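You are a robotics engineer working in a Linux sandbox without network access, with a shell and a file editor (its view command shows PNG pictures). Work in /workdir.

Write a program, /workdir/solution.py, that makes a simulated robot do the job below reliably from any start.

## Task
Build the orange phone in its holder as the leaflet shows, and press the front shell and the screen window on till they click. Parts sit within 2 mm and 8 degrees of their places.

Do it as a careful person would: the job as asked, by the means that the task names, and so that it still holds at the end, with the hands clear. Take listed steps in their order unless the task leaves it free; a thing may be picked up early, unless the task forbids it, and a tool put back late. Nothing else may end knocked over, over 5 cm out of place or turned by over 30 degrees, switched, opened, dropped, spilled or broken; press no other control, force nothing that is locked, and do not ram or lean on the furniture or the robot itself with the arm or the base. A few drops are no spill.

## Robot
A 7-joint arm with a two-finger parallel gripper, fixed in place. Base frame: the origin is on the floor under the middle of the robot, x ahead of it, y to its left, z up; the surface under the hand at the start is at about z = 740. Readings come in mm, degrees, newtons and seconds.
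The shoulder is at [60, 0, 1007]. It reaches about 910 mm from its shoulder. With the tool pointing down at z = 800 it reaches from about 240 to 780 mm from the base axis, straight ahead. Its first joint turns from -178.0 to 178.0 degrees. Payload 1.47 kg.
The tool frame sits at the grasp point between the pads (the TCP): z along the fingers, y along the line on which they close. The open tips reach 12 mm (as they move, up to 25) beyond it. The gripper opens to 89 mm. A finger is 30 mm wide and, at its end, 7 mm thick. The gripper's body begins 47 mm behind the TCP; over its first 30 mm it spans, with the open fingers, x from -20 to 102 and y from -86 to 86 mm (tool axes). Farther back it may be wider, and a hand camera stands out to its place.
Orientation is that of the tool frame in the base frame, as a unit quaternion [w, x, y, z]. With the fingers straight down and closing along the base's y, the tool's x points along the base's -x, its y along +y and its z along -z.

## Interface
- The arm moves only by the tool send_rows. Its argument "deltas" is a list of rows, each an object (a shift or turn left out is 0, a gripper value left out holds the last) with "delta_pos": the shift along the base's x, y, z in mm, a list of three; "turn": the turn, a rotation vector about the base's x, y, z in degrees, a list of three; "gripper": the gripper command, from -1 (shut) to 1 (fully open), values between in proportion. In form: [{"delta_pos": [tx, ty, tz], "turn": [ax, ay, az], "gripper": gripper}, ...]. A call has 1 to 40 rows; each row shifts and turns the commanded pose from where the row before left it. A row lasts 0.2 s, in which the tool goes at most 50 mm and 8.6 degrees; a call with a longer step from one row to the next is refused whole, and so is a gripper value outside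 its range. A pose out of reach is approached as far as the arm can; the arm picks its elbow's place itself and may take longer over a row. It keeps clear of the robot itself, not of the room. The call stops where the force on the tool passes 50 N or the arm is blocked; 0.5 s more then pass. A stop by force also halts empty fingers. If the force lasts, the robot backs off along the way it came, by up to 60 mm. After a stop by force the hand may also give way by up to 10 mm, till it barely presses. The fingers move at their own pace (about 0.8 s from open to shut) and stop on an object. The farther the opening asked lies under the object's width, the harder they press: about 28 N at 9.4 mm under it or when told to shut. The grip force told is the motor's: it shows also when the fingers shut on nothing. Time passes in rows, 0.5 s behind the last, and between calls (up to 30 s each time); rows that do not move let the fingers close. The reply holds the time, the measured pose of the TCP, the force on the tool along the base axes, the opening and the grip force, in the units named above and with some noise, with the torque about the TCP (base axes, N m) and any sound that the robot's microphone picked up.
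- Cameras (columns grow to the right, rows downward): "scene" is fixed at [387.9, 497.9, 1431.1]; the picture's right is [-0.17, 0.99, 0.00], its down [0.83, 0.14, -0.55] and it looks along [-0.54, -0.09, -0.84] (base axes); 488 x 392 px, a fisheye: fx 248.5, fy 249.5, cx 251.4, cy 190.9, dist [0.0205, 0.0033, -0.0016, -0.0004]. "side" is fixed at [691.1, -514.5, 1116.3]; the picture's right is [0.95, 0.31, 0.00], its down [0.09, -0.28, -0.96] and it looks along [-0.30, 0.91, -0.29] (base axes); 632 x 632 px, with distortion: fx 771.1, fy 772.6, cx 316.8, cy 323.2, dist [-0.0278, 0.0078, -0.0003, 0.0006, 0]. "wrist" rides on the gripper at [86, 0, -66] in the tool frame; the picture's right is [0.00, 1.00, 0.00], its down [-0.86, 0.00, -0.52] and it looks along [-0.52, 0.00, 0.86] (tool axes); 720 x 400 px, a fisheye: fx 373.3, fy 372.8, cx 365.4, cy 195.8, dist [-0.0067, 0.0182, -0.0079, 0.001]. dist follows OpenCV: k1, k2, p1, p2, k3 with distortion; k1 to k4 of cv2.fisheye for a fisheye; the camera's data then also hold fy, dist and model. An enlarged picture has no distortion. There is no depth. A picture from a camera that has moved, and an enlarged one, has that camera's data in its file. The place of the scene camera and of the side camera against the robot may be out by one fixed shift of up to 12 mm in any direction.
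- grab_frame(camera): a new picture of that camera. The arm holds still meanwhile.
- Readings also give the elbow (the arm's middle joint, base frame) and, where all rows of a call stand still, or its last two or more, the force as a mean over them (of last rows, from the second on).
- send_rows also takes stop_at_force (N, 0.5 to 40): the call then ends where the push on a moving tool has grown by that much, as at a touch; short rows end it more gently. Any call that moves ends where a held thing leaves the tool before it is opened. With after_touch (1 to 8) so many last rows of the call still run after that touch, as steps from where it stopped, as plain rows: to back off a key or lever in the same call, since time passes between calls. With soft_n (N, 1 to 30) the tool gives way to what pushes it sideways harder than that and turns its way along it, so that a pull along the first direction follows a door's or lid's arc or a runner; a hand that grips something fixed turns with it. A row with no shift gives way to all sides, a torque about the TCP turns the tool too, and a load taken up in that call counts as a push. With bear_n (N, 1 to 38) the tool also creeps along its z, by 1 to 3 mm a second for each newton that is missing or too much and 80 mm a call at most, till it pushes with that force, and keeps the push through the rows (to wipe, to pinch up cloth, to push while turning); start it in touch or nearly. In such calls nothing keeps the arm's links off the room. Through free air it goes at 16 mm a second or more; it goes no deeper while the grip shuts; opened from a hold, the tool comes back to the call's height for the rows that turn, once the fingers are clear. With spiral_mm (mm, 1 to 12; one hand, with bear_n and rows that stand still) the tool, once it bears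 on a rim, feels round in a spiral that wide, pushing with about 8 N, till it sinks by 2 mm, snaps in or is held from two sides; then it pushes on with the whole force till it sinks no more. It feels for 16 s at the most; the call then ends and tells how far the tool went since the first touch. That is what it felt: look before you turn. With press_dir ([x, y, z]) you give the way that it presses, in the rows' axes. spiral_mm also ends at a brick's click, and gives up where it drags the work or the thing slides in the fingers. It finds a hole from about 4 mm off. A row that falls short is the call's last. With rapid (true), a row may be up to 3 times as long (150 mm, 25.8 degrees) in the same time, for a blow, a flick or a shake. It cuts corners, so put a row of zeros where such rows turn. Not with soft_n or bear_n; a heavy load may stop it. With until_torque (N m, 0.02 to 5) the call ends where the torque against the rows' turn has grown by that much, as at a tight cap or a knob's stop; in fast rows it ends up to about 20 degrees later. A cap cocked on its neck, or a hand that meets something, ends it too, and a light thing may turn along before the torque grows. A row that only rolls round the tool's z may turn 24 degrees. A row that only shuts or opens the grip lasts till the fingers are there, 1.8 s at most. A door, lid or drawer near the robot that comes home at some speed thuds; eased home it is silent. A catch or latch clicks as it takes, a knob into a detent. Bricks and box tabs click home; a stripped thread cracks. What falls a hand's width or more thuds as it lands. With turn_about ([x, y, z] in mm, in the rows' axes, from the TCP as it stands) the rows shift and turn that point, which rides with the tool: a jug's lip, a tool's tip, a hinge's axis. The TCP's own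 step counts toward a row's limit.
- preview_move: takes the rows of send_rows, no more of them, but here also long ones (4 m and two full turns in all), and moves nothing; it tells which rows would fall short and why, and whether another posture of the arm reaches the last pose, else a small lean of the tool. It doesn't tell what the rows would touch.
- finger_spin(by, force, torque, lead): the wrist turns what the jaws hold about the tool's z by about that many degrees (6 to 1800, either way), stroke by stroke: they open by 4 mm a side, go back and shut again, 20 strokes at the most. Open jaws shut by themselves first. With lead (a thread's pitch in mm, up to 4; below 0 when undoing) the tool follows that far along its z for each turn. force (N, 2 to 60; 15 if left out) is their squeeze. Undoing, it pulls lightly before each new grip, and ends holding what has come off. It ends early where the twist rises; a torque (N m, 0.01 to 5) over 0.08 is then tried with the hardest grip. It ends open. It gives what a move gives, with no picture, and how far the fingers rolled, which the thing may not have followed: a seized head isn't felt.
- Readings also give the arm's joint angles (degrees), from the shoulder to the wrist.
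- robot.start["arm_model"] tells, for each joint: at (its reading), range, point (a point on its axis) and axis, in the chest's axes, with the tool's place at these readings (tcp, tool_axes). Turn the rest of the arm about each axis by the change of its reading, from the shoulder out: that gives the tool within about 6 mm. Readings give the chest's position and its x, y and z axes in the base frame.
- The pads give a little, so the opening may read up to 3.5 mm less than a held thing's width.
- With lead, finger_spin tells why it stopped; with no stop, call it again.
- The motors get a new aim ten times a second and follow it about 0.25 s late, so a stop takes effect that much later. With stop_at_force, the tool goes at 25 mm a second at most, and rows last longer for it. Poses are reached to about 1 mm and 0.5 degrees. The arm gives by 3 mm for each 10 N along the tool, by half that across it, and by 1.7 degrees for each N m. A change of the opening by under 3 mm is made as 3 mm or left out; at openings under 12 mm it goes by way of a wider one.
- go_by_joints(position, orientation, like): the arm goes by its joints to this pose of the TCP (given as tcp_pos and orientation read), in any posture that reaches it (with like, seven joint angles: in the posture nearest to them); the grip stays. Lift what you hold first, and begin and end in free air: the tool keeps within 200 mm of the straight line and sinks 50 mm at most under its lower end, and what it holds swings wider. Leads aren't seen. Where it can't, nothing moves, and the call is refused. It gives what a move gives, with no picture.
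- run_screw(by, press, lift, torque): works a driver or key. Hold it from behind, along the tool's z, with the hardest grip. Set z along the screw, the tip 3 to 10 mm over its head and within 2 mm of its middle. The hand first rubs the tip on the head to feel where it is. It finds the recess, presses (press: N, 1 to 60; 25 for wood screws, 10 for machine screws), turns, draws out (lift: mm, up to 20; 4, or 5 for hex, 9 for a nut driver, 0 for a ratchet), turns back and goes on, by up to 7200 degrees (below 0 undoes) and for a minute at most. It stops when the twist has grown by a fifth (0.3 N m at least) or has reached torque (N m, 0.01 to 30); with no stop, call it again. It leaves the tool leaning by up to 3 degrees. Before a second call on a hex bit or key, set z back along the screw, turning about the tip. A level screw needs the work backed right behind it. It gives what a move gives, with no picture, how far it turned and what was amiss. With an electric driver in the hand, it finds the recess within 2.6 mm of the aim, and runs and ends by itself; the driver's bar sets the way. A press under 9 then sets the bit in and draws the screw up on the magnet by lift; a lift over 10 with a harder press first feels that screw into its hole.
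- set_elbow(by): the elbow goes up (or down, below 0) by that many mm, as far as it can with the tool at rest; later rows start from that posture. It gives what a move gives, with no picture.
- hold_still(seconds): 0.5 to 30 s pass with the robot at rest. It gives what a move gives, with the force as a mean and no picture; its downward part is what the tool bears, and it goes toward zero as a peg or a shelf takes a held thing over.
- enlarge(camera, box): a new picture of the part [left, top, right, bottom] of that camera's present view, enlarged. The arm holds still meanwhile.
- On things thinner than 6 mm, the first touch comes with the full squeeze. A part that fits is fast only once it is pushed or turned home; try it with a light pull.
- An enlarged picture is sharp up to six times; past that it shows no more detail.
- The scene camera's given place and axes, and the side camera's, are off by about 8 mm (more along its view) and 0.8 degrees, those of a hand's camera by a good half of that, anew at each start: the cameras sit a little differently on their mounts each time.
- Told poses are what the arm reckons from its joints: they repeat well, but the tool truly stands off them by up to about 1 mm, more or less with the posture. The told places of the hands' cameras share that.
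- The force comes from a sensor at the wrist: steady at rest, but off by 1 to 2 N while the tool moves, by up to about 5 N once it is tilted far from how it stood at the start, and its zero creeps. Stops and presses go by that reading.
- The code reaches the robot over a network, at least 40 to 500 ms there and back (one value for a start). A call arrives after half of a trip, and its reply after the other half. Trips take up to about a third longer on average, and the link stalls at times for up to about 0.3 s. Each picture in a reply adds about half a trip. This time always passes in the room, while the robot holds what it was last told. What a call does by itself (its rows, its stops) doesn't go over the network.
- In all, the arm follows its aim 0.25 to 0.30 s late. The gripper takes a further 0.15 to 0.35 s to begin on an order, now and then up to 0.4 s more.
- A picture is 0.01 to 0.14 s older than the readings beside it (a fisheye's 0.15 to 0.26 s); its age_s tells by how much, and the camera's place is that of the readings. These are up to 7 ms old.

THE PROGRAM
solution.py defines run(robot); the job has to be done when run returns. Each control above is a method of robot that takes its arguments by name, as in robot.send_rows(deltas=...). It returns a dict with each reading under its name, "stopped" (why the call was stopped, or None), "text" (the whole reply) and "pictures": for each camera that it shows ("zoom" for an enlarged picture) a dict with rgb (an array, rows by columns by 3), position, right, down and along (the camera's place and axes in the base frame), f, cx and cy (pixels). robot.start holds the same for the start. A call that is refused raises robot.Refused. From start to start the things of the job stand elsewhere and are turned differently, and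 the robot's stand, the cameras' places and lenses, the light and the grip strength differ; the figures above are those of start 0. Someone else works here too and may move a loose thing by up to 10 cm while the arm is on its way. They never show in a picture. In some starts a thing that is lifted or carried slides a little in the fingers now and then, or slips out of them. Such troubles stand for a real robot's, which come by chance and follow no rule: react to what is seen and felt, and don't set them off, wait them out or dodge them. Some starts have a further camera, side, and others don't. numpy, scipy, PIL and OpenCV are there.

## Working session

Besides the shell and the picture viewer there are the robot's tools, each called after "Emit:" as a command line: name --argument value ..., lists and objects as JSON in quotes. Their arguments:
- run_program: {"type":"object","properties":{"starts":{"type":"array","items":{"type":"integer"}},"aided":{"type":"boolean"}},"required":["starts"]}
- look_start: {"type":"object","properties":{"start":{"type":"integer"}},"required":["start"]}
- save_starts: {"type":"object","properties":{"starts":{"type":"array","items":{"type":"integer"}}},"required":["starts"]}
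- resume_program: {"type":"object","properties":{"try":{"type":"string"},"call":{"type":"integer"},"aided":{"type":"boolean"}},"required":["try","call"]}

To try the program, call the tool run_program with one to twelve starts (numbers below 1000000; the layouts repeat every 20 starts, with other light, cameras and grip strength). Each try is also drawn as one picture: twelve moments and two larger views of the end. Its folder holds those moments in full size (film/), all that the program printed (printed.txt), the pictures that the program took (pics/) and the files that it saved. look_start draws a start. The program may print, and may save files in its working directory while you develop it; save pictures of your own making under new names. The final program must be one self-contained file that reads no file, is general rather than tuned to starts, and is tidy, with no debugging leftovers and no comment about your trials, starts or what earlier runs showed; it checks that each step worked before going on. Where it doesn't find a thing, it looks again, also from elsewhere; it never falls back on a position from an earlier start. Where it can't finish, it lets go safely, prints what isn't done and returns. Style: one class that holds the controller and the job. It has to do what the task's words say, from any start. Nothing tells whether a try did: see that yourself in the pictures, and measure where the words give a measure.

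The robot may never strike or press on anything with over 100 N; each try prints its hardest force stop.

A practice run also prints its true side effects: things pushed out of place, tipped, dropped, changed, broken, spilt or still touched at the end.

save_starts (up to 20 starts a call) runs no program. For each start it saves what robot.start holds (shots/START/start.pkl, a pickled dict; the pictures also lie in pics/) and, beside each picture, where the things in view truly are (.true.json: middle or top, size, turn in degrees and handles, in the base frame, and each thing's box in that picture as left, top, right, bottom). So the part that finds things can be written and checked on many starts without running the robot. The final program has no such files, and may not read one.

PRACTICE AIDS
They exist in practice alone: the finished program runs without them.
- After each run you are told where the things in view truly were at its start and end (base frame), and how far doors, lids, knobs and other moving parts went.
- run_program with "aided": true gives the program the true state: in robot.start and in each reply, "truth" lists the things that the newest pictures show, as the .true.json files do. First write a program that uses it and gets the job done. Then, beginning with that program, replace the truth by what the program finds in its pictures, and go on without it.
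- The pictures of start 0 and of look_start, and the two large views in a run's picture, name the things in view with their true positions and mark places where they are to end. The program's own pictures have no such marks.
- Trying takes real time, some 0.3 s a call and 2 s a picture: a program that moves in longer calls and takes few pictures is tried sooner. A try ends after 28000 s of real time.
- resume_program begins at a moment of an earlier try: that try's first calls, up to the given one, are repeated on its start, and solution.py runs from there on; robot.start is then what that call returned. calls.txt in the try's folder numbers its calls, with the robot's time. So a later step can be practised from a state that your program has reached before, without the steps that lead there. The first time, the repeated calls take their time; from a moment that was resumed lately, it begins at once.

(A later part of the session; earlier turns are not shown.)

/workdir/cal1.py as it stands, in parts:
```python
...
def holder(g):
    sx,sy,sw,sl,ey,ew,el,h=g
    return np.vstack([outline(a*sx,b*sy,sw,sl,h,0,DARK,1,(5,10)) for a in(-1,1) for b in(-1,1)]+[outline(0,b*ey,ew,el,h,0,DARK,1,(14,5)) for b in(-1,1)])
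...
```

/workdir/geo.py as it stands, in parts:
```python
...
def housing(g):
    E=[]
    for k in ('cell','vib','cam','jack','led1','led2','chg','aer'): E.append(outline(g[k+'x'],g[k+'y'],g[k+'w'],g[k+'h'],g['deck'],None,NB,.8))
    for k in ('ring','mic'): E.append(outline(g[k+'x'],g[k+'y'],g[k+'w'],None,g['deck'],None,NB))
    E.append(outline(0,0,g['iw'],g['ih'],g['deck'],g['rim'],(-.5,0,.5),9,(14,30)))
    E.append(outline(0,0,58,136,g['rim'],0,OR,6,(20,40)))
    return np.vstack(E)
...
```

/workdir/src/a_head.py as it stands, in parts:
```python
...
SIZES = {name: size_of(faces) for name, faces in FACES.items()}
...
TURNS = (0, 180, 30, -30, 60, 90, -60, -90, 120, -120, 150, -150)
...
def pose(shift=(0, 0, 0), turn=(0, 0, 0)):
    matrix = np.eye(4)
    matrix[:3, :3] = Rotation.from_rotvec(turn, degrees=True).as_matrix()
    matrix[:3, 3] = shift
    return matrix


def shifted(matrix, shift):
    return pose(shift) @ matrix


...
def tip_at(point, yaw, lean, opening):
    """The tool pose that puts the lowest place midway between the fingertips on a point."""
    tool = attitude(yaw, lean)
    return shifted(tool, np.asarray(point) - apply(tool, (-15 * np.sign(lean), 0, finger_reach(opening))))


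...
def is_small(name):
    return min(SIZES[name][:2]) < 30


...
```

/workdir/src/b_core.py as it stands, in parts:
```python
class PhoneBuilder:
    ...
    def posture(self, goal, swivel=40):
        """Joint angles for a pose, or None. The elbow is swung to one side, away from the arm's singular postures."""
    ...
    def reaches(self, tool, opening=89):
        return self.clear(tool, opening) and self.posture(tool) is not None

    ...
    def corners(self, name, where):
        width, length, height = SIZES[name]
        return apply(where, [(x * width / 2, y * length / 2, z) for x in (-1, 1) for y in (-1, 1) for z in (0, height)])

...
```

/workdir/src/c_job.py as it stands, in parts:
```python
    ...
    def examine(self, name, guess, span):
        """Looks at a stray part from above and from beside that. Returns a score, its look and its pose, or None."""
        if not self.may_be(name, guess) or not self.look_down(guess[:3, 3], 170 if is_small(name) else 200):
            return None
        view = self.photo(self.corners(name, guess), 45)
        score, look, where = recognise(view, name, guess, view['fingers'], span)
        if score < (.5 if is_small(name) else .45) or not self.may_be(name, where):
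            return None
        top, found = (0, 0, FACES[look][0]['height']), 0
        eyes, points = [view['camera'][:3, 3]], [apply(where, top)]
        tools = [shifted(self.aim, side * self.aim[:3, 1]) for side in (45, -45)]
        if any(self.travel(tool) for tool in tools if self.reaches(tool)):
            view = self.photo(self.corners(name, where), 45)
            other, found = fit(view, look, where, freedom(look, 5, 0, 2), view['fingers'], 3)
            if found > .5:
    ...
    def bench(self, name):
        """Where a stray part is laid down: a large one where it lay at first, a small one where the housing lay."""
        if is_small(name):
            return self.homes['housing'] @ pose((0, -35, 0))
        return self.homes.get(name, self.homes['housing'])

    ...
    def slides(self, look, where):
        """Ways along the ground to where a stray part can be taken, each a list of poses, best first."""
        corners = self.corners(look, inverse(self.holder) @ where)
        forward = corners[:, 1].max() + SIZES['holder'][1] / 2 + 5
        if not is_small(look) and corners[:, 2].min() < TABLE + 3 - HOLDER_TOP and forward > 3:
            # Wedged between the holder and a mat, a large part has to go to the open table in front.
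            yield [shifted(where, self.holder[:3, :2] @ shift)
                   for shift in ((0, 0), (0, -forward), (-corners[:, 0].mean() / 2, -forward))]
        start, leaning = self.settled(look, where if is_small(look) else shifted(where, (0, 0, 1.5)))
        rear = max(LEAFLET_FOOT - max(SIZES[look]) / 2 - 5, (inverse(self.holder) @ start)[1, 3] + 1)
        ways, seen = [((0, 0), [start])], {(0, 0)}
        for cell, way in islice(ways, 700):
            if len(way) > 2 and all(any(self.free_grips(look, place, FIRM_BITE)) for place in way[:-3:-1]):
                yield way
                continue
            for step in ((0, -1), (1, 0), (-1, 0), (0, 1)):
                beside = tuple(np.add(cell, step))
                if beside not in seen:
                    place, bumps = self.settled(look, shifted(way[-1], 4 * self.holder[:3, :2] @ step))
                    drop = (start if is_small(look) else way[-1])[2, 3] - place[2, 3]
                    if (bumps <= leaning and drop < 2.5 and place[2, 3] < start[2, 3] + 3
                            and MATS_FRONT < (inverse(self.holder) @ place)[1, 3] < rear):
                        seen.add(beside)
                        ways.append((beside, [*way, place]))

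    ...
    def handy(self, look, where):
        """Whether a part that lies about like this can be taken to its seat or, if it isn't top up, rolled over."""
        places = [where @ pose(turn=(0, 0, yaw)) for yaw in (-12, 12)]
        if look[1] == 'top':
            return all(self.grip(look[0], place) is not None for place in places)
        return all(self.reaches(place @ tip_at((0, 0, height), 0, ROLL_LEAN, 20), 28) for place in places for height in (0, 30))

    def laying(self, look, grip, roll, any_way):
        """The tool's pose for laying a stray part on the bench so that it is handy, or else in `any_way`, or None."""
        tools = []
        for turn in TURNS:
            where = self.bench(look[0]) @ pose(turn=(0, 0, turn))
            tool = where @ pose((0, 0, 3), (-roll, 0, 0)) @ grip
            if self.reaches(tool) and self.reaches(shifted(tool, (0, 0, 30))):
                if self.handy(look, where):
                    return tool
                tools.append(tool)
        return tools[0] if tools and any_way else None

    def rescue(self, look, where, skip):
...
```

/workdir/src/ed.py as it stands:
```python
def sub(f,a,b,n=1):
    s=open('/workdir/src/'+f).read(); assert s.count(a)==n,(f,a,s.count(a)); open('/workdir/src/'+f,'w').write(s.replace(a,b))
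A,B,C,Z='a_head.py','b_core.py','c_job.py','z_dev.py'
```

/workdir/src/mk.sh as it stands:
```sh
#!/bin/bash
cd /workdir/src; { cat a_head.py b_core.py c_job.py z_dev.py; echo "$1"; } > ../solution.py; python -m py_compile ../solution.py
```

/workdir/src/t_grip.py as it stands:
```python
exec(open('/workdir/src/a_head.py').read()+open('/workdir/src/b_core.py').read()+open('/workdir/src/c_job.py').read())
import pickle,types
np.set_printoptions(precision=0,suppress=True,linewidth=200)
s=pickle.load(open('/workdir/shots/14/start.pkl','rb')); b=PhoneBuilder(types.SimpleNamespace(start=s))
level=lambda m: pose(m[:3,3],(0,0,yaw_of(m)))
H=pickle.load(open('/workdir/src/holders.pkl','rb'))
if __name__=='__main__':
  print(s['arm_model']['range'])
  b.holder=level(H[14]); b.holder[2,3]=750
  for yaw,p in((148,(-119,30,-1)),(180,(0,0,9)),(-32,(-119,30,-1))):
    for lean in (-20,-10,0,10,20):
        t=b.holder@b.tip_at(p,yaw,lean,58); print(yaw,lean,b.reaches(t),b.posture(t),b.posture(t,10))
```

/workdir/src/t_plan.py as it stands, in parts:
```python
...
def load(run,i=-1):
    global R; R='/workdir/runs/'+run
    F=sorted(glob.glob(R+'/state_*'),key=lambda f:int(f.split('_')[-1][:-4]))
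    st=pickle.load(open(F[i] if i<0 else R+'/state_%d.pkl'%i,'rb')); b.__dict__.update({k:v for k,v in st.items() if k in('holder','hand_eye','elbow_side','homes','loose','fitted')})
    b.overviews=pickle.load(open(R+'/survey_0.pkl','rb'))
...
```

View /workdir/v/a.png

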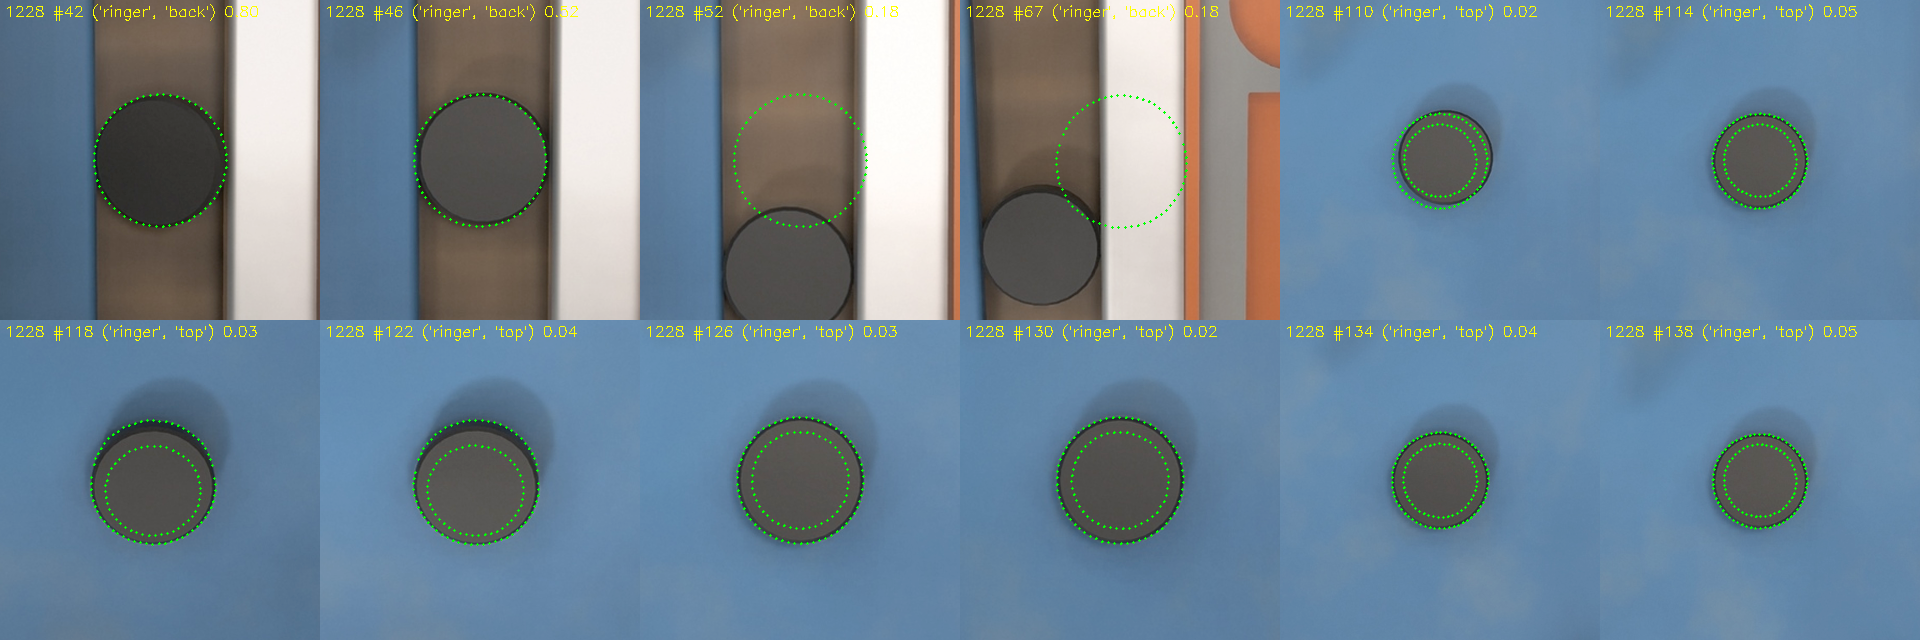

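```bash
cd /workdir && awk '/RESCUE \(.ringer., .back.\) \[-203.7/{on=1} on' runs/038_start1228/log.txt | grep -v "fit#\|TRUE\|recognise\|state" | sed 's/F=\[[^]]*\] //; s/^ *//' | sed -n 1,75p | cut -c1-260
```

```text
RESCUE ('ringer', 'back') [-203.79 8.30 -4.36][0.00 -0.00 90.51] 0
245 send t=609.5 p=[433.2, 68.3, 900.0] o=88.8   
NOSWING [164.0, 30.8, -141.6, 166.2, 37.1, 11.5, -11.7]
246 go_b t=612.0 p=[470.1, -91.4, 1102.4] o=88.8 [90, 64, -135, 132, 62, 79, -45]  
247 send t=616.0 p=[497.9, 112.9, 944.4] o=88.8 [100, 71, -110, 128, 69, 83, -32]  
grips [(0, 58, 88, '0.5'), (0, 20, 0, '0.5'), (15, 20, 0, '0.5'), (30, 20, 0, '0.5'), (90, 20, 0, '0.5')]
249 send t=620.0 p=[497.9, 113.0, 944.4] o=88.8   
250 go_b t=621.6 p=[498.1, 112.9, 944.0] o=88.8 [112, 42, -107, 131, 47, 59, -19]  
251 send t=627.6 p=[472.4, 99.8, 817.1] o=26.9 [122, -29, -131, 133, 47, 52, -139]  
252 send t=629.0 p=[471.0, 99.8, 902.0] o=26.9   
253 go_b t=631.0 p=[471.3, 99.7, 901.8] o=26.9 [61, 36, -82, 130, 78, 103, -148]  
254 send t=634.4 p=[471.7, 100.1, 786.5] o=26.9 [47, 49, -64, 128, 89, 102, -160]  
255 send t=640.6 p=[471.9, 100.3, 771.8] o=26.9  T27 
touch True tip -4.45 proud -12.45
256 send t=642.5 p=[472.0, 99.5, 773.2] o=26.9   
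257 send t=644.5 p=[471.7, 99.7, 772.1] o=26.9   
258 send t=645.9 p=[471.7, 99.8, 772.2] o=20.0   
259 send t=649.0 p=[472.0, 100.2, 809.3] o=20.0 [48, 45, -66, 129, 86, 101, -158]  
260 send t=652.7 p=[464.3, 103.2, 806.7] o=20.0 [116, 52, -77, 157, 175, 34, -116]  {'out of reach, approached as far as the arm can': "row 13 (row 13: the arm would meet the robot's body; short by 1.0 mm and 8.0 degrees)"}
261 send t=653.8 p=[464.2, 103.3, 806.6] o=20.0   
262 send t=657.8 p=[452.0, 108.6, 802.9] o=20.0 [118, 82, -85, 161, 129, 69, -176]  {'out of reach, approached as far as the arm can': "row 16 (row 16: the arm would meet the robot's body; short by 1.0 mm and 7.0 degrees)"}
263 send t=658.8 p=[451.7, 108.9, 810.6] o=20.0   {'out of reach, approached as far as the arm can': "row 1 (row 1: the arm would meet the robot's body; short by 16.0 mm and 0.0 degrees)"}
NOSWING [118.5, 82.4, -87.0, 161.0, 127.3, 69.0, -174.9]
264 send t=667.6 p=[451.1, 108.8, 776.7] o=20.0  T40 
touch True part-seat [-181.09 -17.82 6.09] [0.65 -79.13 86.25]
265 send t=669.5 p=[451.2, 108.8, 776.7] o=20.0  T6 
touch True part-seat [-181.09 -17.72 6.09] [0.65 -79.13 86.25]
RELEASE ringer
266 send t=671.4 p=[451.2, 108.7, 777.2] o=25.6   
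267 send t=673.0 p=[451.9, 108.6, 794.7] o=25.6   
EXAMINE [-192.85 9.81 -4.36][0.00 -0.00 125.07] 8
268 send t=674.0 p=[452.0, 108.8, 802.0] o=25.6   
269 send t=674.9 p=[451.7, 108.6, 819.8] o=25.6 [119, 82, -89, 161, 125, 70, -174]  {'out of reach, approached as far as the arm can': "row 1 (row 1: the arm would meet the robot's body; short by 15.0 mm and 0.0 degrees)"}
270 go_b t=682.5 p=[452.0, 108.7, 820.3] o=25.6 [118, 37, -92, 156, 121, 33, 161]  
271 send t=692.3 p=[436.0, 101.9, 818.4] o=88.8 [129, 11, -103, 167, 16, -13, 11]  
272 send t=693.4 p=[436.0, 101.9, 818.3] o=88.8   
273 send t=694.9 p=[435.5, 102.3, 916.9] o=88.8   
NOSWING [166.4, 32.4, -141.1, 163.5, 27.5, 15.3, 0.5]
274 go_b t=697.4 p=[469.9, -92.3, 1102.5] o=88.8 [90, 64, -135, 132, 62, 79, -45]  
275 send t=702.9 p=[434.6, 101.5, 818.8] o=88.8 [130, 9, -100, 166, 34, -13, -2]  
277 send t=705.8 p=[434.5, 101.7, 899.1] o=88.8   
NOSWING [161.1, 30.7, -133.1, 163.9, 37.1, 12.3, -5.3]
278 go_b t=708.6 p=[469.8, -91.9, 1102.2] o=88.8 [90, 64, -135, 132, 61, 79, -45]  
279 send t=714.0 p=[434.5, 56.3, 818.3] o=88.8 [170, 4, -148, 169, 34, -17, -13]  
280 send t=715.3 p=[434.2, 56.4, 902.5] o=88.8   
NOSWING [165.6, 30.6, -146.3, 166.6, 33.5, 11.6, -11.5]
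281 go_b t=717.8 p=[469.8, -91.8, 1102.2] o=88.8 [90, 64, -135, 132, 61, 79, -45]  
282 send t=723.1 p=[434.8, 56.4, 818.1] o=88.8 [167, 4, -145, 168, 35, -17, -13]  
examine ('back', '[-186.32 16.94 -4.36][0.00 -0.00 125.07]')
EXAMINE [-192.85 9.81 -4.36][0.00 -0.00 125.07] 18
284 send t=724.9 p=[434.3, 56.9, 901.5] o=88.8   
NOSWING [165.5, 30.4, -146.1, 166.6, 32.9, 11.3, -10.9]
285 go_b t=727.4 p=[470.4, -91.2, 1102.5] o=88.8 [90, 64, -135, 132, 62, 79, -45]  
286 send t=732.9 p=[435.3, 101.1, 819.0] o=88.8 [129, 8, -99, 166, 33, -14, -2]  
287 send t=734.5 p=[434.6, 101.7, 899.3] o=88.8   
NOSWING [161.5, 30.7, -133.4, 164.1, 36.9, 12.0, -5.4]
288 go_b t=736.9 p=[470.1, -91.9, 1102.4] o=88.8 [90, 64, -135, 132, 62, 79, -45]  
289 send t=742.3 p=[434.4, 101.2, 818.4] o=88.8 [129, 8, -99, 166, 33, -14, -2]  
291 send t=745.5 p=[435.2, 101.7, 900.8] o=88.8   
NOSWING [161.5, 30.8, -133.5, 163.9, 37.3, 12.2, -5.7]
292 go_b t=747.9 p=[469.4, -92.2, 1102.6] o=88.8 [90, 64, -135, 132, 62, 79, -45]  
293 send t=753.3 p=[435.1, 57.1, 818.5] o=88.8 [167, 4, -145, 168, 34, -17, -12]  
294 send t=754.7 p=[434.2, 56.4, 903.3] o=88.8   
NOSWING [165.7, 30.7, -146.3, 166.8, 33.1, 11.2, -11.1]
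295 go_b t=757.4 p=[470.2, -91.3, 1102.2] o=88.8 [90, 64, -135, 131, 61, 79, -45]  
296 send t=762.7 p=[434.9, 56.9, 818.5] o=88.8 [170, 4, -147, 168, 35, -16, -14]  
examine ('back', '[-185.71 17.02 -4.36][0.00 -0.00 125.07]')
RESCUE ('ringer', 'back') [-185.71 17.02 -4.36][0.00 -0.00 125.07] 0
298 send t=764.5 p=[434.4, 56.5, 901.7] o=88.8   
NOSWING [165.2, 30.4, -145.7, 166.5, 34.2, 11.4, -11.9]
299 go_b t=767.6 p=[469.9, -92.3, 1102.4] o=88.8 [90, 64, -135, 132, 62, 79, -45]  
300 send t=771.5 p=[502.9, 103.3, 944.5] o=88.8 [99, 70, -110, 128, 69, 82, -34]  
grips [(0, 58, 88, '0.5'), (0, 20, 0, '0.5'), (15, 20, 0, '0.5'), (30, 20, 0, '0.5'), (90, 20, 0, '0.5')]
302 send t=775.6 p=[502.9, 103.3, 944.5] o=88.8   
303 go_b t=777.1 p=[502.4, 103.7, 943.9] o=88.8 [110, 42, -106, 131, 47, 59, -21]  
```

```bash
cd /workdir/src && cat t_plan.py; cat t_lay.py; ls ../runs/038_start1228/state_*; python - <<'E'
import pickle
h=pickle.load(open('holders.pkl','rb')); print(type(h), len(h)); print(list(h.items())[:2] if isinstance(h,dict) else h[:2])
E
```

```text
exec(open('/workdir/src/t_grip.py').read().split("if __name__")[0])
import time,glob
np.set_printoptions(precision=1,suppress=True)
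def load(run,i=-1):
    global R; R='/workdir/runs/'+run
    F=sorted(glob.glob(R+'/state_*'),key=lambda f:int(f.split('_')[-1][:-4]))
    st=pickle.load(open(F[i] if i<0 else R+'/state_%d.pkl'%i,'rb')); b.__dict__.update({k:v for k,v in st.items() if k in('holder','hand_eye','elbow_side','homes','loose','fitted')})
    b.overviews=pickle.load(open(R+'/survey_0.pkl','rb'))
def rec(k,name,p):
    f=pickle.load(open(R+'/fit%04d.pkl'%k,'rb')); v=f['view']; v['image']=cv2.imread(R+'/img%04d.jpg'%v['id'])[:,:,::-1].astype(np.float32)
    g=b.resting(name,b.holder@pose(p),v['camera'][:3,3]); s,look,w=recognise(v,name,g,f['solids'],3.5); W=inverse(b.holder)@w
    print('rec',k,'%.2f'%s,look,W[:3,3],turn_of(W)); return look,w
def t(look,w):
    t=time.time(); b.map_round(look[0],w); f=[(round(yaw_of(g)-90),round(np.degrees(np.arccos(-g[2,2])))) for g,_,_ in islice(b.free_grips(look,w,FIRM_BITE),3)]
    S=list(islice(b.slides(look,w),2)); print(look,(inverse(b.holder)@w)[:3,3],'firm',f,'weak',any(b.free_grips(look,w,.5)),[((inverse(b.holder)@s[-1])[:3,3].round().tolist(),turn_of(inverse(b.holder)@s[-1]).round().tolist()) for s in S],'%.0fs'%(time.time()-t),flush=True)
if __name__=='__main__':
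    load('029_start1070'); t(*rec(236,'window',(-9.8,17,16)))
    for p,y in(((-2.5,27,17),7),((1,10,17),6),((-23,14,17),7),((-40,0,10),0)): t(('window','top'),b.holder@pose(p,(0,0,y)))
    load('029_start1063'); t(*rec(75,'ringer',(-114,-7,0)))

    load('030_start1073',251); t(('board','top'),b.holder@pose((49.6,20.4,-1.3),(0,20.1,0)))
    load('030_start1074',275); t(('board','top'),b.holder@pose((66.5,15.2,.5),(0,-26.2,0)))
    load('030_start1079'); t(('earphone connector','back'),b.holder@pose((75.6,78.9,-10.3),(0,0,61)))
    t(('earpiece','back'),b.holder@pose((13,-19,11.4),(0,0,0)))
    b.fitted={'housing':np.eye(4)}
    for n,p,r in (('cell',(50,0,-1),(0,25,0)),('screen',(55,0,-3),(0,15,10)),('number pad',(68,0,-7),(0,-12,10)),('aerial',(55,0,-10),(0,0,80)),('camera',(47,0,-10),(0,0,10))): 
        w=b.settled((n,'top'),b.holder@pose(np.add(p,(0,0,8*(not is_small(n)))),r))[0]; print(turn_of(inverse(b.holder)@w)); t((n,'top'),w)
exec(open('/workdir/src/t_plan.py').read().split("if __name__=='__main__':\n    load")[0])
load('032_start1108',282)
print(b.holder[:3,3],yaw_of(b.holder),(inverse(b.holder)@b.homes['cell'])[:3,3])
for turn in range(-180,180,10):
    w=b.bench('cell')@pose(turn=(0,0,turn)); g=b.grip('cell',w)
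    w2=b.holder@pose((101.6,92,3),(0,0,turn)); g2=b.grip('cell',w2)
    print(turn,g is not None,g2 is not None,end=' | ')
w=b.holder@pose((101.6,92,2.7),(0,0,-60)); look=('cell','top'); b.map_round('cell',w); print()
for g,wd,r in islice(b.free_grips(look,w,.5),8):
    t0=time.time(); T=b.laying(look,g,r,False); print(round(yaw_of(g)-90),wd,None if T is None else yaw_of(inverse(b.holder)@T@inverse(g)),'%.1f'%(time.time()-t0))
load('032_start1115')
J=np.array([8,88,85,46,124,-95,-104.]); T=b.kinematics(J)[0]; print(T[:3,3])
for name,goal in (('same',shifted(T,(0,0,100))),('high',shifted(T,(0,0,200))),('look',lookout(bearing_of(T))),('lookh',lookout(bearing_of(b.holder)))):
  for sw in (40,25,10,-25):
    P=b.posture(goal,sw)
    if P is None: print(name,sw,None); continue
    S=[b.kinematics(j)[0] for j in np.linspace(J,P,14)]
    print(name,sw,P,''.join('.X'[not b.clear(s,lowest=35)] for s in S),(inverse(b.holder)@S[6])[:3,3])
../runs/038_start1228/state_163.pkl
../runs/038_start1228/state_37.pkl
../runs/038_start1228/state_545.pkl
../runs/038_start1228/state_562.pkl
../runs/038_start1228/state_61.pkl
../runs/038_start1228/state_68.pkl
../runs/038_start1228/state_700.pkl
../runs/038_start1228/state_85.pkl
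<class 'dict'> 20
[(0, array([[ 7.05816048e-01,  7.08392129e-01,  2.07305568e-03,
         4.63899108e+02],
       [-7.08393706e-01,  7.05805638e-01,  4.09379209e-03,
         2.59481907e+02],
       [ 1.43683570e-03, -4.35800375e-03,  9.99989472e-01,
         7.48600512e+02],
       [ 0.00000000e+00,  0.00000000e+00,  0.00000000e+00,
         1.00000000e+00]])), (1, array([[ 7.04904238e-01,  7.09298313e-01,  2.43270976e-03,
         4.60739223e+02],
       [-7.09301751e-01,  7.04904296e-01,  9.79398248e-04,
         2.59898669e+02],
       [-1.02014203e-03, -2.41590727e-03,  9.99996561e-01,
         7.47112144e+02],
       [ 0.00000000e+00,  0.00000000e+00,  0.00000000e+00,
         1.00000000e+00]]))]
```

```bash
cd /workdir/src && cat > t_lay2.py <<'E'
exec(open('/workdir/src/t_plan.py').read().split("if __name__=='__main__':\n    load")[0])
for run in ('038_start1228','037_start1224','037_start1225','037_start1226','037_start1220','037_start1223','037_start1222'):
    load(run); look=('ringer','back'); grip=tip_at((0,0,.5),0,58,20); roll=88; print(run,b.bench('ringer')[:3,3])
    for turn in TURNS:
        where=b.bench('ringer')@pose(turn=(0,0,turn)); tool=where@pose((0,0,3),(-roll,0,0))@grip
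        P=b.posture(shifted(tool,(0,0,30)))
        if P is not None and b.reaches(tool): print('  ',turn,b.handy(look,where),P.round())
E
python t_lay2.py; cd ..; python - <<'E'
import glob,re
# how often a roll fell short, per run
for d in sorted(glob.glob('runs/03[2-8]_*')):
    L=open(d+'/log.txt').read().split('\n'); n=bad=0
    for i,l in enumerate(L):
        if l.startswith('   grips [(0, 58'):
            j=next((j for j in range(i,len(L)) if L[j].startswith('RELEASE')),len(L)); n+=1; bad+=any('out of reach' in x for x in L[i:j])
    if n: print(d[5:],int(d[-4:])%20,n,bad,end=' | ')
E
```

```text
038_start1228 [471.1 112.8 746. ]
   180 False [114.  41. -77. 151. 109.  19. 122.]
   -60 False [ 59.  44. -67. 118.  63.  83.  18.]
   -90 False [ 71.  41. -77. 134.  77.  74.  35.]
   -120 False [ 90.  40. -86. 147.  93.  61.  55.]
   -150 False [108.  40. -87. 154. 109.  41.  82.]
037_start1224 [478.7 129.1 746. ]
   -60 False [ 60.  44. -67. 118.  65.  82.  21.]
   -90 False [ 74.  41. -77. 134.  80.  73.  39.]
   -120 False [ 92.  40. -85. 147.  96.  58.  60.]
   -150 False [108.  40. -84. 152. 110.  37.  87.]
037_start1225 [480.9  72.7 746. ]
   -60 False [ 53.  45. -66. 117.  62.  83.  17.]
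   -90 False [ 64.  42. -76. 132.  76.  75.  33.]
   -120 False [ 82.  40. -85. 146.  92.  62.  54.]
   -150 False [101.  40. -87. 154. 108.  42.  79.]
037_start1226 [477.6  34.3 746. ]
   -60 False [ 47.  45. -65. 114.  58.  85.  11.]
   -90 False [ 56.  42. -74. 129.  71.  78.  27.]
   -120 False [ 72.  40. -84. 144.  87.  67.  46.]
   -150 False [ 92.  40. -89. 154. 103.  50.  70.]
037_start1220 [316.2 412.1 746. ]
   -60 False [ -6.  49.  59. 110. -16.  57.  74.]
   -90 False [-20.  45.  65. 128. -18.  34. 100.]
   -120 False [-28.  44.  67. 140. -50.  15. 153.]
   -150 False [ -27.   43.   70.  141. -101.   19. -129.]
037_start1223 [492.  458.6 746. ]
   -90 False [  2.  59.  48.  80. -12.  59.  86.]
   -120 False [ -9.  53.  54. 104. -21.  32. 120.]
037_start1222 [343.7 370.3 746. ]
   180 False [ -36.   42.   74.  145. -108.   24. -112.]
   -60 False [ -5.  50.  57. 102. -19.  70.  59.]
   -90 False [-20.  46.  63. 119. -16.  50.  80.]
   -120 False [-33.  44.  69. 136. -23.  27. 110.]
032_start1115 15 3 0 | 033_start1140 0 1 0 | 035_start1176 16 3 0 | 035_start1184 4 3 0 | 038_start1228 8 6 6 | 038_start1229 9 1 0 | 
```

```bash
cd /workdir && python - <<'E'
import glob,re,numpy as np
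T=[];F=[]
for d in sorted(glob.glob('runs/03[0-8]_*')):
    L=open(d+'/log.txt').read().split('\n'); tr=None; cur=None
    for l in L:
        if l.startswith('RECOVER'): cur=l[8:]
        if l.startswith('EXAMINE'): tr=None
        if 'TRUE' in l: tr=np.array([float(x) for x in re.search(r'\[(.*?)\]',l)[1].split()])
        if l.startswith('   recognise') and tr is not None and cur not in('board','cell','screen','number pad','shell','window','housing') and 'diode' not in cur:
            s=float(l.split()[1]); p=np.array([float(x) for x in re.search(r'\[(.*?)\]',l)[1].split()])
            (T if np.linalg.norm((p-tr)[:2])<3.5 else F).append((s,cur,d[5:]))
b=np.arange(.3,.75,.05)
print(b); print('true',np.histogram([t[0] for t in T],b)[0],len(T)); print('false',np.histogram([t[0] for t in F],b)[0],len(F))
print([t for t in T if t[0]<.55]); print([t for t in F if t[0]>.44])
E
```

```text
[0.3  0.35 0.4  0.45 0.5  0.55 0.6  0.65 0.7 ]
true [13  1  0  4  3  1  5  7] 255
false [ 8  3  4  1  8 16  6  1] 101
[(0.34, 'ringer', '030_start1074'), (0.3, 'ringer', '030_start1074'), (0.35, 'ringer', '030_start1074'), (0.31, 'ringer', '030_start1074'), (0.28, 'ringer', '030_start1074'), (0.32, 'ringer', '030_start1074'), (0.32, 'ringer', '030_start1076'), (0.28, 'ringer', '030_start1076'), (0.29, 'ringer', '030_start1076'), (0.33, 'ringer', '030_start1076'), (0.25, 'ringer', '030_start1076'), (0.31, 'ringer', '030_start1076'), (0.33, 'ringer', '030_start1079'), (0.33, 'ringer', '030_start1079'), (0.34, 'ringer', '030_start1079'), (0.32, 'ringer', '030_start1079'), (0.25, 'ringer', '030_start1079'), (0.32, 'ringer', '030_start1079'), (0.13, 'ringer', '031_start1090'), (0.54, 'ringer', '031_start1094'), (0.51, 'ringer', '032_start1115'), (0.13, 'ringer', '032_start1115'), (0.46, 'ringer',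 '038_start1228'), (0.27, 'ringer', '038_start1228'), (0.48, 'ringer', '038_start1228'), (0.48, 'ringer', '038_start1228'), (0.47, 'ringer', '038_start1228'), (0.3, 'ringer', '038_start1228'), (0.51, 'ringer', '038_start1228')]
[(0.56, 'motor', '030_start1077'), (0.54, 'motor', '030_start1077'), (0.59, 'motor', '030_start1077'), (0.59, 'motor', '030_start1077'), (0.56, 'motor', '030_start1077'), (0.59, 'motor', '030_start1077'), (0.56, 'motor', '030_start1077'), (0.54, 'motor', '030_start1077'), (0.58, 'motor', '030_start1077'), (0.55, 'motor', '030_start1077'), (0.57, 'motor', '030_start1077'), (0.53, 'motor', '030_start1077'), (0.52, 'motor', '030_start1077'), (0.53, 'motor', '030_start1077'), (0.55, 'motor', '030_start1077'), (0.55, 'motor', '030_start1077'), (0.55, 'motor', '030_start1077'), (0.64, 'motor', '030_start1077'), (0.64, 'motor', '030_start1077'), (0.62, 'motor', '030_start1077'), (0.79, 'earpiece', '030_start1079'), (0.63, 'earpiece', '030_start1079'), (0.65, 'earpiece', '030_start1079'), (0.6, 'earpiece', '030_start1079'), (0.62, 'earpiece', '030_start1079'), (0.51, 'earpiece', '030_start1079'), (0.57, 'earpiece', '030_start1079'), (0.55, 'earpiece', '030_start1079'), (0.51, 'earpiece', '030_start1079'), (0.48, 'earpiece', '030_start1079'), (0.75, 'earpiece', '030_start1079'), (0.58, 'earpiece', '030_start1079'), (0.58, 'earpiece', '030_start1079'), (0.54, 'earpiece', '030_start1079'), (0.81, 'motor', '031_start1087')]
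```

```bash
cd /workdir/src && cat > /tmp/e.py <<'E'
from ed import *
sub(C,"if score < (.5 if is_small(name) else .45) or not","if score < .45 or not")
sub(C,"""        return tools[0] if tools and any_way else None
""","""        # With its elbow about half bent, the arm has the most room.
        return min(tools, key=lambda tool: abs(self.posture(tool)[3] - 115)) if tools and any_way else None
""")
sub(C,"""            # Wedged between the holder and a mat, a large part has to go to the open table in front.
            yield [shifted(where, self.holder[:3, :2] @ shift)
                   for shift in ((0, 0), (0, -forward), (-corners[:, 0].mean() / 2, -forward))]
""","""            # Wedged between the holder and a mat, a large part has to go to the open table in front,
            # straight or else round the posts of the housing.
            middle, overlap = corners[:, 0].mean(), SIZES['housing'][0] / 2 + 2 - abs(corners[:, 0]).min()
            for aside in (0, np.sign(middle) * min(overlap, 9))[:1 + (overlap > 3)]:
                yield [shifted(where, self.holder[:3, :2] @ shift)
                       for shift in ((0, 0), (aside, 0), (aside, -forward), (-middle / 2, -forward))]
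""")
E
PYTHONPATH=. python /tmp/e.py && ./mk.sh "
short(); GAP=True; TOSS=lambda g:['board',str(g.choice(SMALL))]
_toss=toss
def toss(b,name):
    if name!='board': return _toss(b,name)
    p=np.array([b.rng.choice([-1,1])*b.rng.uniform(31,38),b.rng.uniform(5,15),0])
    T=shifted(b.aim,apply(b.holder,p)-(b.aim@b.held)[:3,3]); T[2,3]+=b.clear_height()-750+4
    print('TOSS',name,V(p)); del b.loose[name]
    b.move((shifted(b.aim,(0,0,15)),8),*b.route(shifted(b.aim,(0,0,15)),T,12),settle=2); b.move(opening=b.width+8); b.summary.append('toss'); return False
TOSS=lambda g:['board','ringer']
"
```

```text
(no output)
```

Emit:
run_program --starts '[1228,1244,1245,1246,1248,1232]' --aided true

```text
start 1228: the program ran to its end; ended at 2056 s after 634 calls; force stops 0; side effects: none; picture: runs/039_start1228/film.png
truly, at the start (base frame, mm): rear housing middle [506.0, 114.0, 752.0], turned -89.0 degrees; phone cell middle [556.0, -191.0, 756.0], turned -90.0 degrees; ringer middle [560.0, -251.0, 756.0], turned -90.0 degrees; vibrator motor middle [424.0, -195.0, 756.0], turned -90.0 degrees; rear camera middle [424.0, -255.0, 756.0], turned -90.0 degrees; torch diode middle [374.0, -195.0, 756.0], turned -90.0 degrees; torch diode middle [374.0, -255.0, 756.0], turned -90.0 degrees; earphone connector middle [420.0, -315.0, 756.0], turned -90.0 degrees; aerial strip middle [480.0, -219.0, 756.0], turned -90.0 degrees; charging connector middle [372.0, -315.0, 756.0], turned -90.0 degrees; mouthpiece capsule middle [324.0, -195.0, 756.0], turned -90.0 degrees; main board middle [524.0, -317.0, 754.0], turned -90.0 degrees; phone screen middle [380.0, 112.0, 755.0], turned -89.0 degrees; earpiece middle [324.0, -255.0, 755.0], turned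 -90.0 degrees; call key strip middle [308.0, 19.0, 757.0], turned -89.0 degrees; number pad middle [303.0, 111.0, 757.0], turned -89.0 degrees
truly, at the end (base frame, mm): rear housing middle [464.0, -90.0, 756.0], turned -90.0 degrees; phone cell middle [556.0, -191.0, 756.0], turned -90.0 degrees; ringer middle [493.0, -78.0, 755.0], turned 34.0 degrees; vibrator motor middle [424.0, -195.0, 756.0], turned -90.0 degrees; rear camera middle [424.0, -255.0, 756.0], turned -90.0 degrees; torch diode middle [374.0, -195.0, 756.0], turned -90.0 degrees; torch diode middle [374.0, -255.0, 756.0], turned -90.0 degrees; earphone connector middle [420.0, -315.0, 756.0], turned -90.0 degrees; aerial strip middle [480.0, -219.0, 756.0], turned -90.0 degrees; charging connector middle [372.0, -315.0, 756.0], turned -90.0 degrees; mouthpiece capsule middle [324.0, -195.0, 756.0], turned -90.0 degrees; main board middle [488.0, -48.0, 753.0], turned -89.0 degrees; phone screen middle [380.0, 113.0, 755.0], turned -89.0 degrees; earpiece middle [324.0, -255.0, 755.0], turned -90.0 degrees; call key strip middle [308.0, 20.0, 757.0], turned -89.0 degrees; number pad middle [303.0, 112.0, 757.0], turned -89.0 degrees
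toss noswing noswing noswing noswing noswing ringer:2/9R4 toss drag drag drag drag drag drag drag drag drag drag drag drag FAIL board:1/0R12 | fitted 2

start 1244: the program ran to its end; ended at 583 s after 224 calls; force stops 0; side effects: none; picture: runs/039_start1244/film.png
truly, at the start (base frame, mm): rear housing middle [514.0, 128.0, 752.0], turned -92.0 degrees; phone cell middle [538.0, -200.0, 756.0], turned -85.0 degrees; ringer middle [548.0, -260.0, 756.0], turned -85.0 degrees; vibrator motor middle [407.0, -216.0, 756.0], turned -85.0 degrees; rear camera middle [412.0, -275.0, 756.0], turned -85.0 degrees; torch diode middle [357.0, -220.0, 756.0], turned -85.0 degrees; torch diode middle [363.0, -280.0, 756.0], turned -85.0 degrees; earphone connector middle [414.0, -336.0, 756.0], turned -85.0 degrees; aerial strip middle [465.0, -235.0, 756.0], turned -85.0 degrees; charging connector middle [366.0, -340.0, 756.0], turned -85.0 degrees; mouthpiece capsule middle [308.0, -224.0, 756.0], turned -85.0 degrees; main board middle [517.0, -329.0, 754.0], turned -85.0 degrees; phone screen middle [388.0, 132.0, 755.0], turned -92.0 degrees; earpiece middle [313.0, -284.0, 755.0], turned -85.0 degrees; call key strip middle [311.0, 43.0, 757.0], turned -92.0 degrees; number pad middle [311.0, 135.0, 757.0], turned -92.0 degrees
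truly, at the end (base frame, mm): rear housing middle [464.0, -90.0, 756.0], turned -90.0 degrees; phone cell middle [538.0, -200.0, 756.0], turned -85.0 degrees; ringer middle [492.0, -79.0, 755.0], turned -35.0 degrees; vibrator motor middle [407.0, -216.0, 756.0], turned -85.0 degrees; rear camera middle [412.0, -276.0, 756.0], turned -85.0 degrees; torch diode middle [357.0, -220.0, 756.0], turned -85.0 degrees; torch diode middle [363.0, -280.0, 756.0], turned -85.0 degrees; earphone connector middle [414.0, -336.0, 756.0], turned -85.0 degrees; aerial strip middle [465.0, -235.0, 756.0], turned -85.0 degrees; charging connector middle [366.0, -340.0, 756.0], turned -85.0 degrees; mouthpiece capsule middle [308.0, -224.0, 756.0], turned -85.0 degrees; main board middle [464.0, -91.0, 760.0], turned -90.0 degrees; phone screen middle [388.0, 132.0, 755.0], turned -92.0 degrees; earpiece middle [313.0, -284.0, 755.0], turned -85.0 degrees; call key strip middle [311.0, 43.0, 757.0], turned -92.0 degrees; number pad middle [311.0, 135.0, 757.0], turned -92.0 degrees
toss ringer:1/0 toss drag board:2/4R2 | fitted 3

start 1245: the program ran to its end; ended at 1860 s after 554 calls; force stops 0; side effects: none; picture: runs/039_start1245/film.png
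truly, at the start (base frame, mm): rear housing middle [516.0, 71.0, 752.0], turned -92.0 degrees; phone cell middle [535.0, -254.0, 756.0], turned -91.0 degrees; ringer middle [538.0, -314.0, 756.0], turned -91.0 degrees; vibrator motor middle [403.0, -257.0, 756.0], turned -91.0 degrees; rear camera middle [402.0, -317.0, 756.0], turned -91.0 degrees; torch diode middle [353.0, -256.0, 756.0], turned -91.0 degrees; torch diode middle [352.0, -316.0, 756.0], turned -91.0 degrees; earphone connector middle [398.0, -377.0, 756.0], turned -91.0 degrees; aerial strip middle [459.0, -281.0, 756.0], turned -91.0 degrees; charging connector middle [350.0, -376.0, 756.0], turned -91.0 degrees; mouthpiece capsule middle [303.0, -256.0, 756.0], turned -91.0 degrees; main board middle [502.0, -380.0, 754.0], turned -91.0 degrees; phone screen middle [390.0, 76.0, 755.0], turned -92.0 degrees; earpiece middle [302.0, -316.0, 755.0], turned -91.0 degrees; call key strip middle [312.0, -13.0, 757.0], turned -92.0 degrees; number pad middle [313.0, 80.0, 757.0], turned -92.0 degrees
truly, at the end (base frame, mm): rear housing middle [464.0, -140.0, 756.0], turned -90.0 degrees; phone cell middle [535.0, -254.0, 756.0], turned -91.0 degrees; ringer middle [492.0, -128.0, 755.0], turned -111.0 degrees; vibrator motor middle [403.0, -257.0, 756.0], turned -91.0 degrees; rear camera middle [402.0, -317.0, 756.0], turned -91.0 degrees; torch diode middle [353.0, -256.0, 756.0], turned -91.0 degrees; torch diode middle [352.0, -316.0, 756.0], turned -91.0 degrees; earphone connector middle [398.0, -377.0, 756.0], turned -91.0 degrees; aerial strip middle [459.0, -281.0, 756.0], turned -91.0 degrees; charging connector middle [350.0, -376.0, 756.0], turned -91.0 degrees; mouthpiece capsule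 middle [303.0, -256.0, 756.0], turned -91.0 degrees; main board middle [477.0, -89.0, 750.0], turned -90.0 degrees; phone screen middle [387.0, 83.0, 755.0], turned -90.0 degrees; earpiece middle [302.0, -316.0, 755.0], turned -91.0 degrees; call key strip middle [313.0, -9.0, 757.0], turned -90.0 degrees; number pad middle [310.0, 83.0, 757.0], turned -90.0 degrees
toss noswing noswing ringer:2/3R1 toss drag drag drag drag drag drag drag drag drag drag drag drag FAIL board:1/0R12 | fitted 2

start 1246: the program ran to its end; ended at 581 s after 234 calls; force stops 0; side effects: none; picture: runs/039_start1246/film.png
truly, at the start (base frame, mm): rear housing middle [513.0, 36.0, 752.0], turned -88.0 degrees; phone cell middle [547.0, -281.0, 756.0], turned -91.0 degrees; ringer middle [551.0, -341.0, 756.0], turned -91.0 degrees; vibrator motor middle [415.0, -283.0, 756.0], turned -91.0 degrees; rear camera middle [415.0, -343.0, 756.0], turned -91.0 degrees; torch diode middle [365.0, -283.0, 756.0], turned -91.0 degrees; torch diode middle [365.0, -343.0, 756.0], turned -91.0 degrees; earphone connector middle [410.0, -403.0, 756.0], turned -91.0 degrees; aerial strip middle [471.0, -308.0, 756.0], turned -91.0 degrees; charging connector middle [362.0, -403.0, 756.0], turned -91.0 degrees; mouthpiece capsule middle [315.0, -282.0, 756.0], turned -91.0 degrees; main board middle [514.0, -406.0, 754.0], turned -91.0 degrees; phone screen middle [387.0, 31.0, 755.0], turned -88.0 degrees; earpiece middle [315.0, -342.0, 755.0], turned -91.0 degrees; call key strip middle [317.0, -64.0, 757.0], turned -88.0 degrees; number pad middle [310.0, 28.0, 757.0], turned -88.0 degrees
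truly, at the end (base frame, mm): rear housing middle [464.0, -190.0, 756.0], turned -90.0 degrees; phone cell middle [546.0, -288.0, 756.0], turned -90.0 degrees; ringer middle [492.0, -178.0, 755.0], turned -118.0 degrees; vibrator motor middle [414.0, -291.0, 756.0], turned -89.0 degrees; rear camera middle [415.0, -350.0, 756.0], turned -89.0 degrees; torch diode middle [364.0, -290.0, 756.0], turned -90.0 degrees; torch diode middle [365.0, -350.0, 756.0], turned -90.0 degrees; earphone connector middle [411.0, -410.0, 756.0], turned -89.0 degrees; aerial strip middle [470.0, -313.0, 756.0], turned -89.0 degrees; charging connector middle [363.0, -410.0, 756.0], turned -90.0 degrees; mouthpiece capsule middle [314.0, -291.0, 756.0], turned -90.0 degrees; main board middle [464.0, -190.0, 760.0], turned -90.0 degrees; phone screen middle [387.0, 31.0, 755.0], turned -88.0 degrees; earpiece middle [315.0, -350.0, 755.0], turned -90.0 degrees; call key strip middle [317.0, -64.0, 757.0], turned -88.0 degrees; number pad middle [310.0, 28.0, 757.0], turned -88.0 degrees
toss noswing ringer:2/3R1 toss drag board:2/3R2 | fitted 3

start 1248: the program ran to its end; ended at 786 s after 280 calls; force stops 0; side effects: none; picture: runs/039_start1248/film.png
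truly, at the start (base frame, mm): rear housing middle [506.0, 114.0, 752.0], turned -89.0 degrees; phone cell middle [556.0, -191.0, 756.0], turned -90.0 degrees; ringer middle [560.0, -251.0, 756.0], turned -90.0 degrees; vibrator motor middle [424.0, -195.0, 756.0], turned -90.0 degrees; rear camera middle [424.0, -255.0, 756.0], turned -90.0 degrees; torch diode middle [374.0, -195.0, 756.0], turned -90.0 degrees; torch diode middle [374.0, -255.0, 756.0], turned -90.0 degrees; earphone connector middle [420.0, -315.0, 756.0], turned -90.0 degrees; aerial strip middle [480.0, -219.0, 756.0], turned -90.0 degrees; charging connector middle [372.0, -315.0, 756.0], turned -90.0 degrees; mouthpiece capsule middle [324.0, -195.0, 756.0], turned -90.0 degrees; main board middle [524.0, -317.0, 754.0], turned -90.0 degrees; phone screen middle [380.0, 112.0, 755.0], turned -89.0 degrees; earpiece middle [324.0, -255.0, 755.0], turned -90.0 degrees; call key strip middle [308.0, 19.0, 757.0], turned -89.0 degrees; number pad middle [303.0, 111.0, 757.0], turned -89.0 degrees
truly, at the end (base frame, mm): rear housing middle [464.0, -90.0, 756.0], turned -90.0 degrees; phone cell middle [556.0, -191.0, 756.0], turned -90.0 degrees; ringer middle [492.0, -78.0, 755.0], turned -107.0 degrees; vibrator motor middle [424.0, -195.0, 756.0], turned -90.0 degrees; rear camera middle [424.0, -255.0, 756.0], turned -90.0 degrees; torch diode middle [374.0, -195.0, 756.0], turned -90.0 degrees; torch diode middle [374.0, -255.0, 756.0], turned -90.0 degrees; earphone connector middle [420.0, -315.0, 756.0], turned -90.0 degrees; aerial strip middle [480.0, -219.0, 756.0], turned -90.0 degrees; charging connector middle [372.0, -315.0, 756.0], turned -90.0 degrees; mouthpiece capsule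 middle [324.0, -195.0, 756.0], turned -90.0 degrees; main board middle [464.0, -89.0, 760.0], turned -90.0 degrees; phone screen middle [380.0, 112.0, 755.0], turned -89.0 degrees; earpiece middle [324.0, -255.0, 755.0], turned -90.0 degrees; call key strip middle [308.0, 19.0, 757.0], turned -89.0 degrees; number pad middle [303.0, 111.0, 757.0], turned -89.0 degrees
toss ringer:2/3R1 toss drag drag board:2/3R4 | fitted 3

start 1232: the program ran to its end; ended at 762 s after 309 calls; force stops 0; side effects: none; picture: runs/039_start1232/film.png
truly, at the start (base frame, mm): rear housing middle [426.0, 519.0, 752.0], turned -46.0 degrees; phone cell middle [676.0, 304.0, 756.0], turned -47.0 degrees; ringer middle [720.0, 263.0, 756.0], turned -47.0 degrees; vibrator motor middle [583.0, 211.0, 756.0], turned -47.0 degrees; rear camera middle [624.0, 167.0, 756.0], turned -47.0 degrees; torch diode middle [547.0, 176.0, 756.0], turned -47.0 degrees; torch diode middle [588.0, 133.0, 756.0], turned -47.0 degrees; earphone connector middle [662.0, 121.0, 756.0], turned -47.0 degrees; aerial strip middle [640.0, 232.0, 756.0], turned -47.0 degrees; charging connector middle [628.0, 88.0, 756.0], turned -47.0 degrees; mouthpiece capsule middle [510.0, 142.0, 756.0], turned -47.0 degrees; main board middle [739.0, 191.0, 754.0], turned -47.0 degrees; phone screen middle [336.0, 431.0, 755.0], turned -46.0 degrees; earpiece middle [551.0, 98.0, 755.0], turned -47.0 degrees; call key strip middle [347.0, 314.0, 757.0], turned -46.0 degrees; number pad middle [281.0, 377.0, 757.0], turned -46.0 degrees
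truly, at the end (base frame, mm): rear housing middle [533.0, 335.0, 756.0], turned -45.0 degrees; phone cell middle [677.0, 303.0, 756.0], turned -47.0 degrees; ringer middle [648.0, 325.0, 747.0], turned -83.0 degrees; vibrator motor middle [584.0, 209.0, 756.0], turned -47.0 degrees; rear camera middle [625.0, 166.0, 756.0], turned -47.0 degrees; torch diode middle [547.0, 175.0, 756.0], turned -47.0 degrees; torch diode middle [588.0, 132.0, 756.0], turned -47.0 degrees; earphone connector middle [663.0, 119.0, 756.0], turned -47.0 degrees; aerial strip middle [641.0, 230.0, 756.0], turned -47.0 degrees; charging connector middle [628.0, 86.0, 756.0], turned -47.0 degrees; mouthpiece capsule middle [511.0, 141.0, 756.0], turned -47.0 degrees; main board middle [533.0, 335.0, 760.0], turned -45.0 degrees; phone screen middle [336.0, 431.0, 755.0], turned -46.0 degrees; earpiece middle [552.0, 97.0, 755.0], turned -47.0 degrees; call key strip middle [347.0, 314.0, 757.0], turned -46.0 degrees; number pad middle [281.0, 377.0, 757.0], turned -46.0 degrees
toss drag drag FAIL ringer:1/0R9 toss drag board:2/3R2 | fitted 3
```

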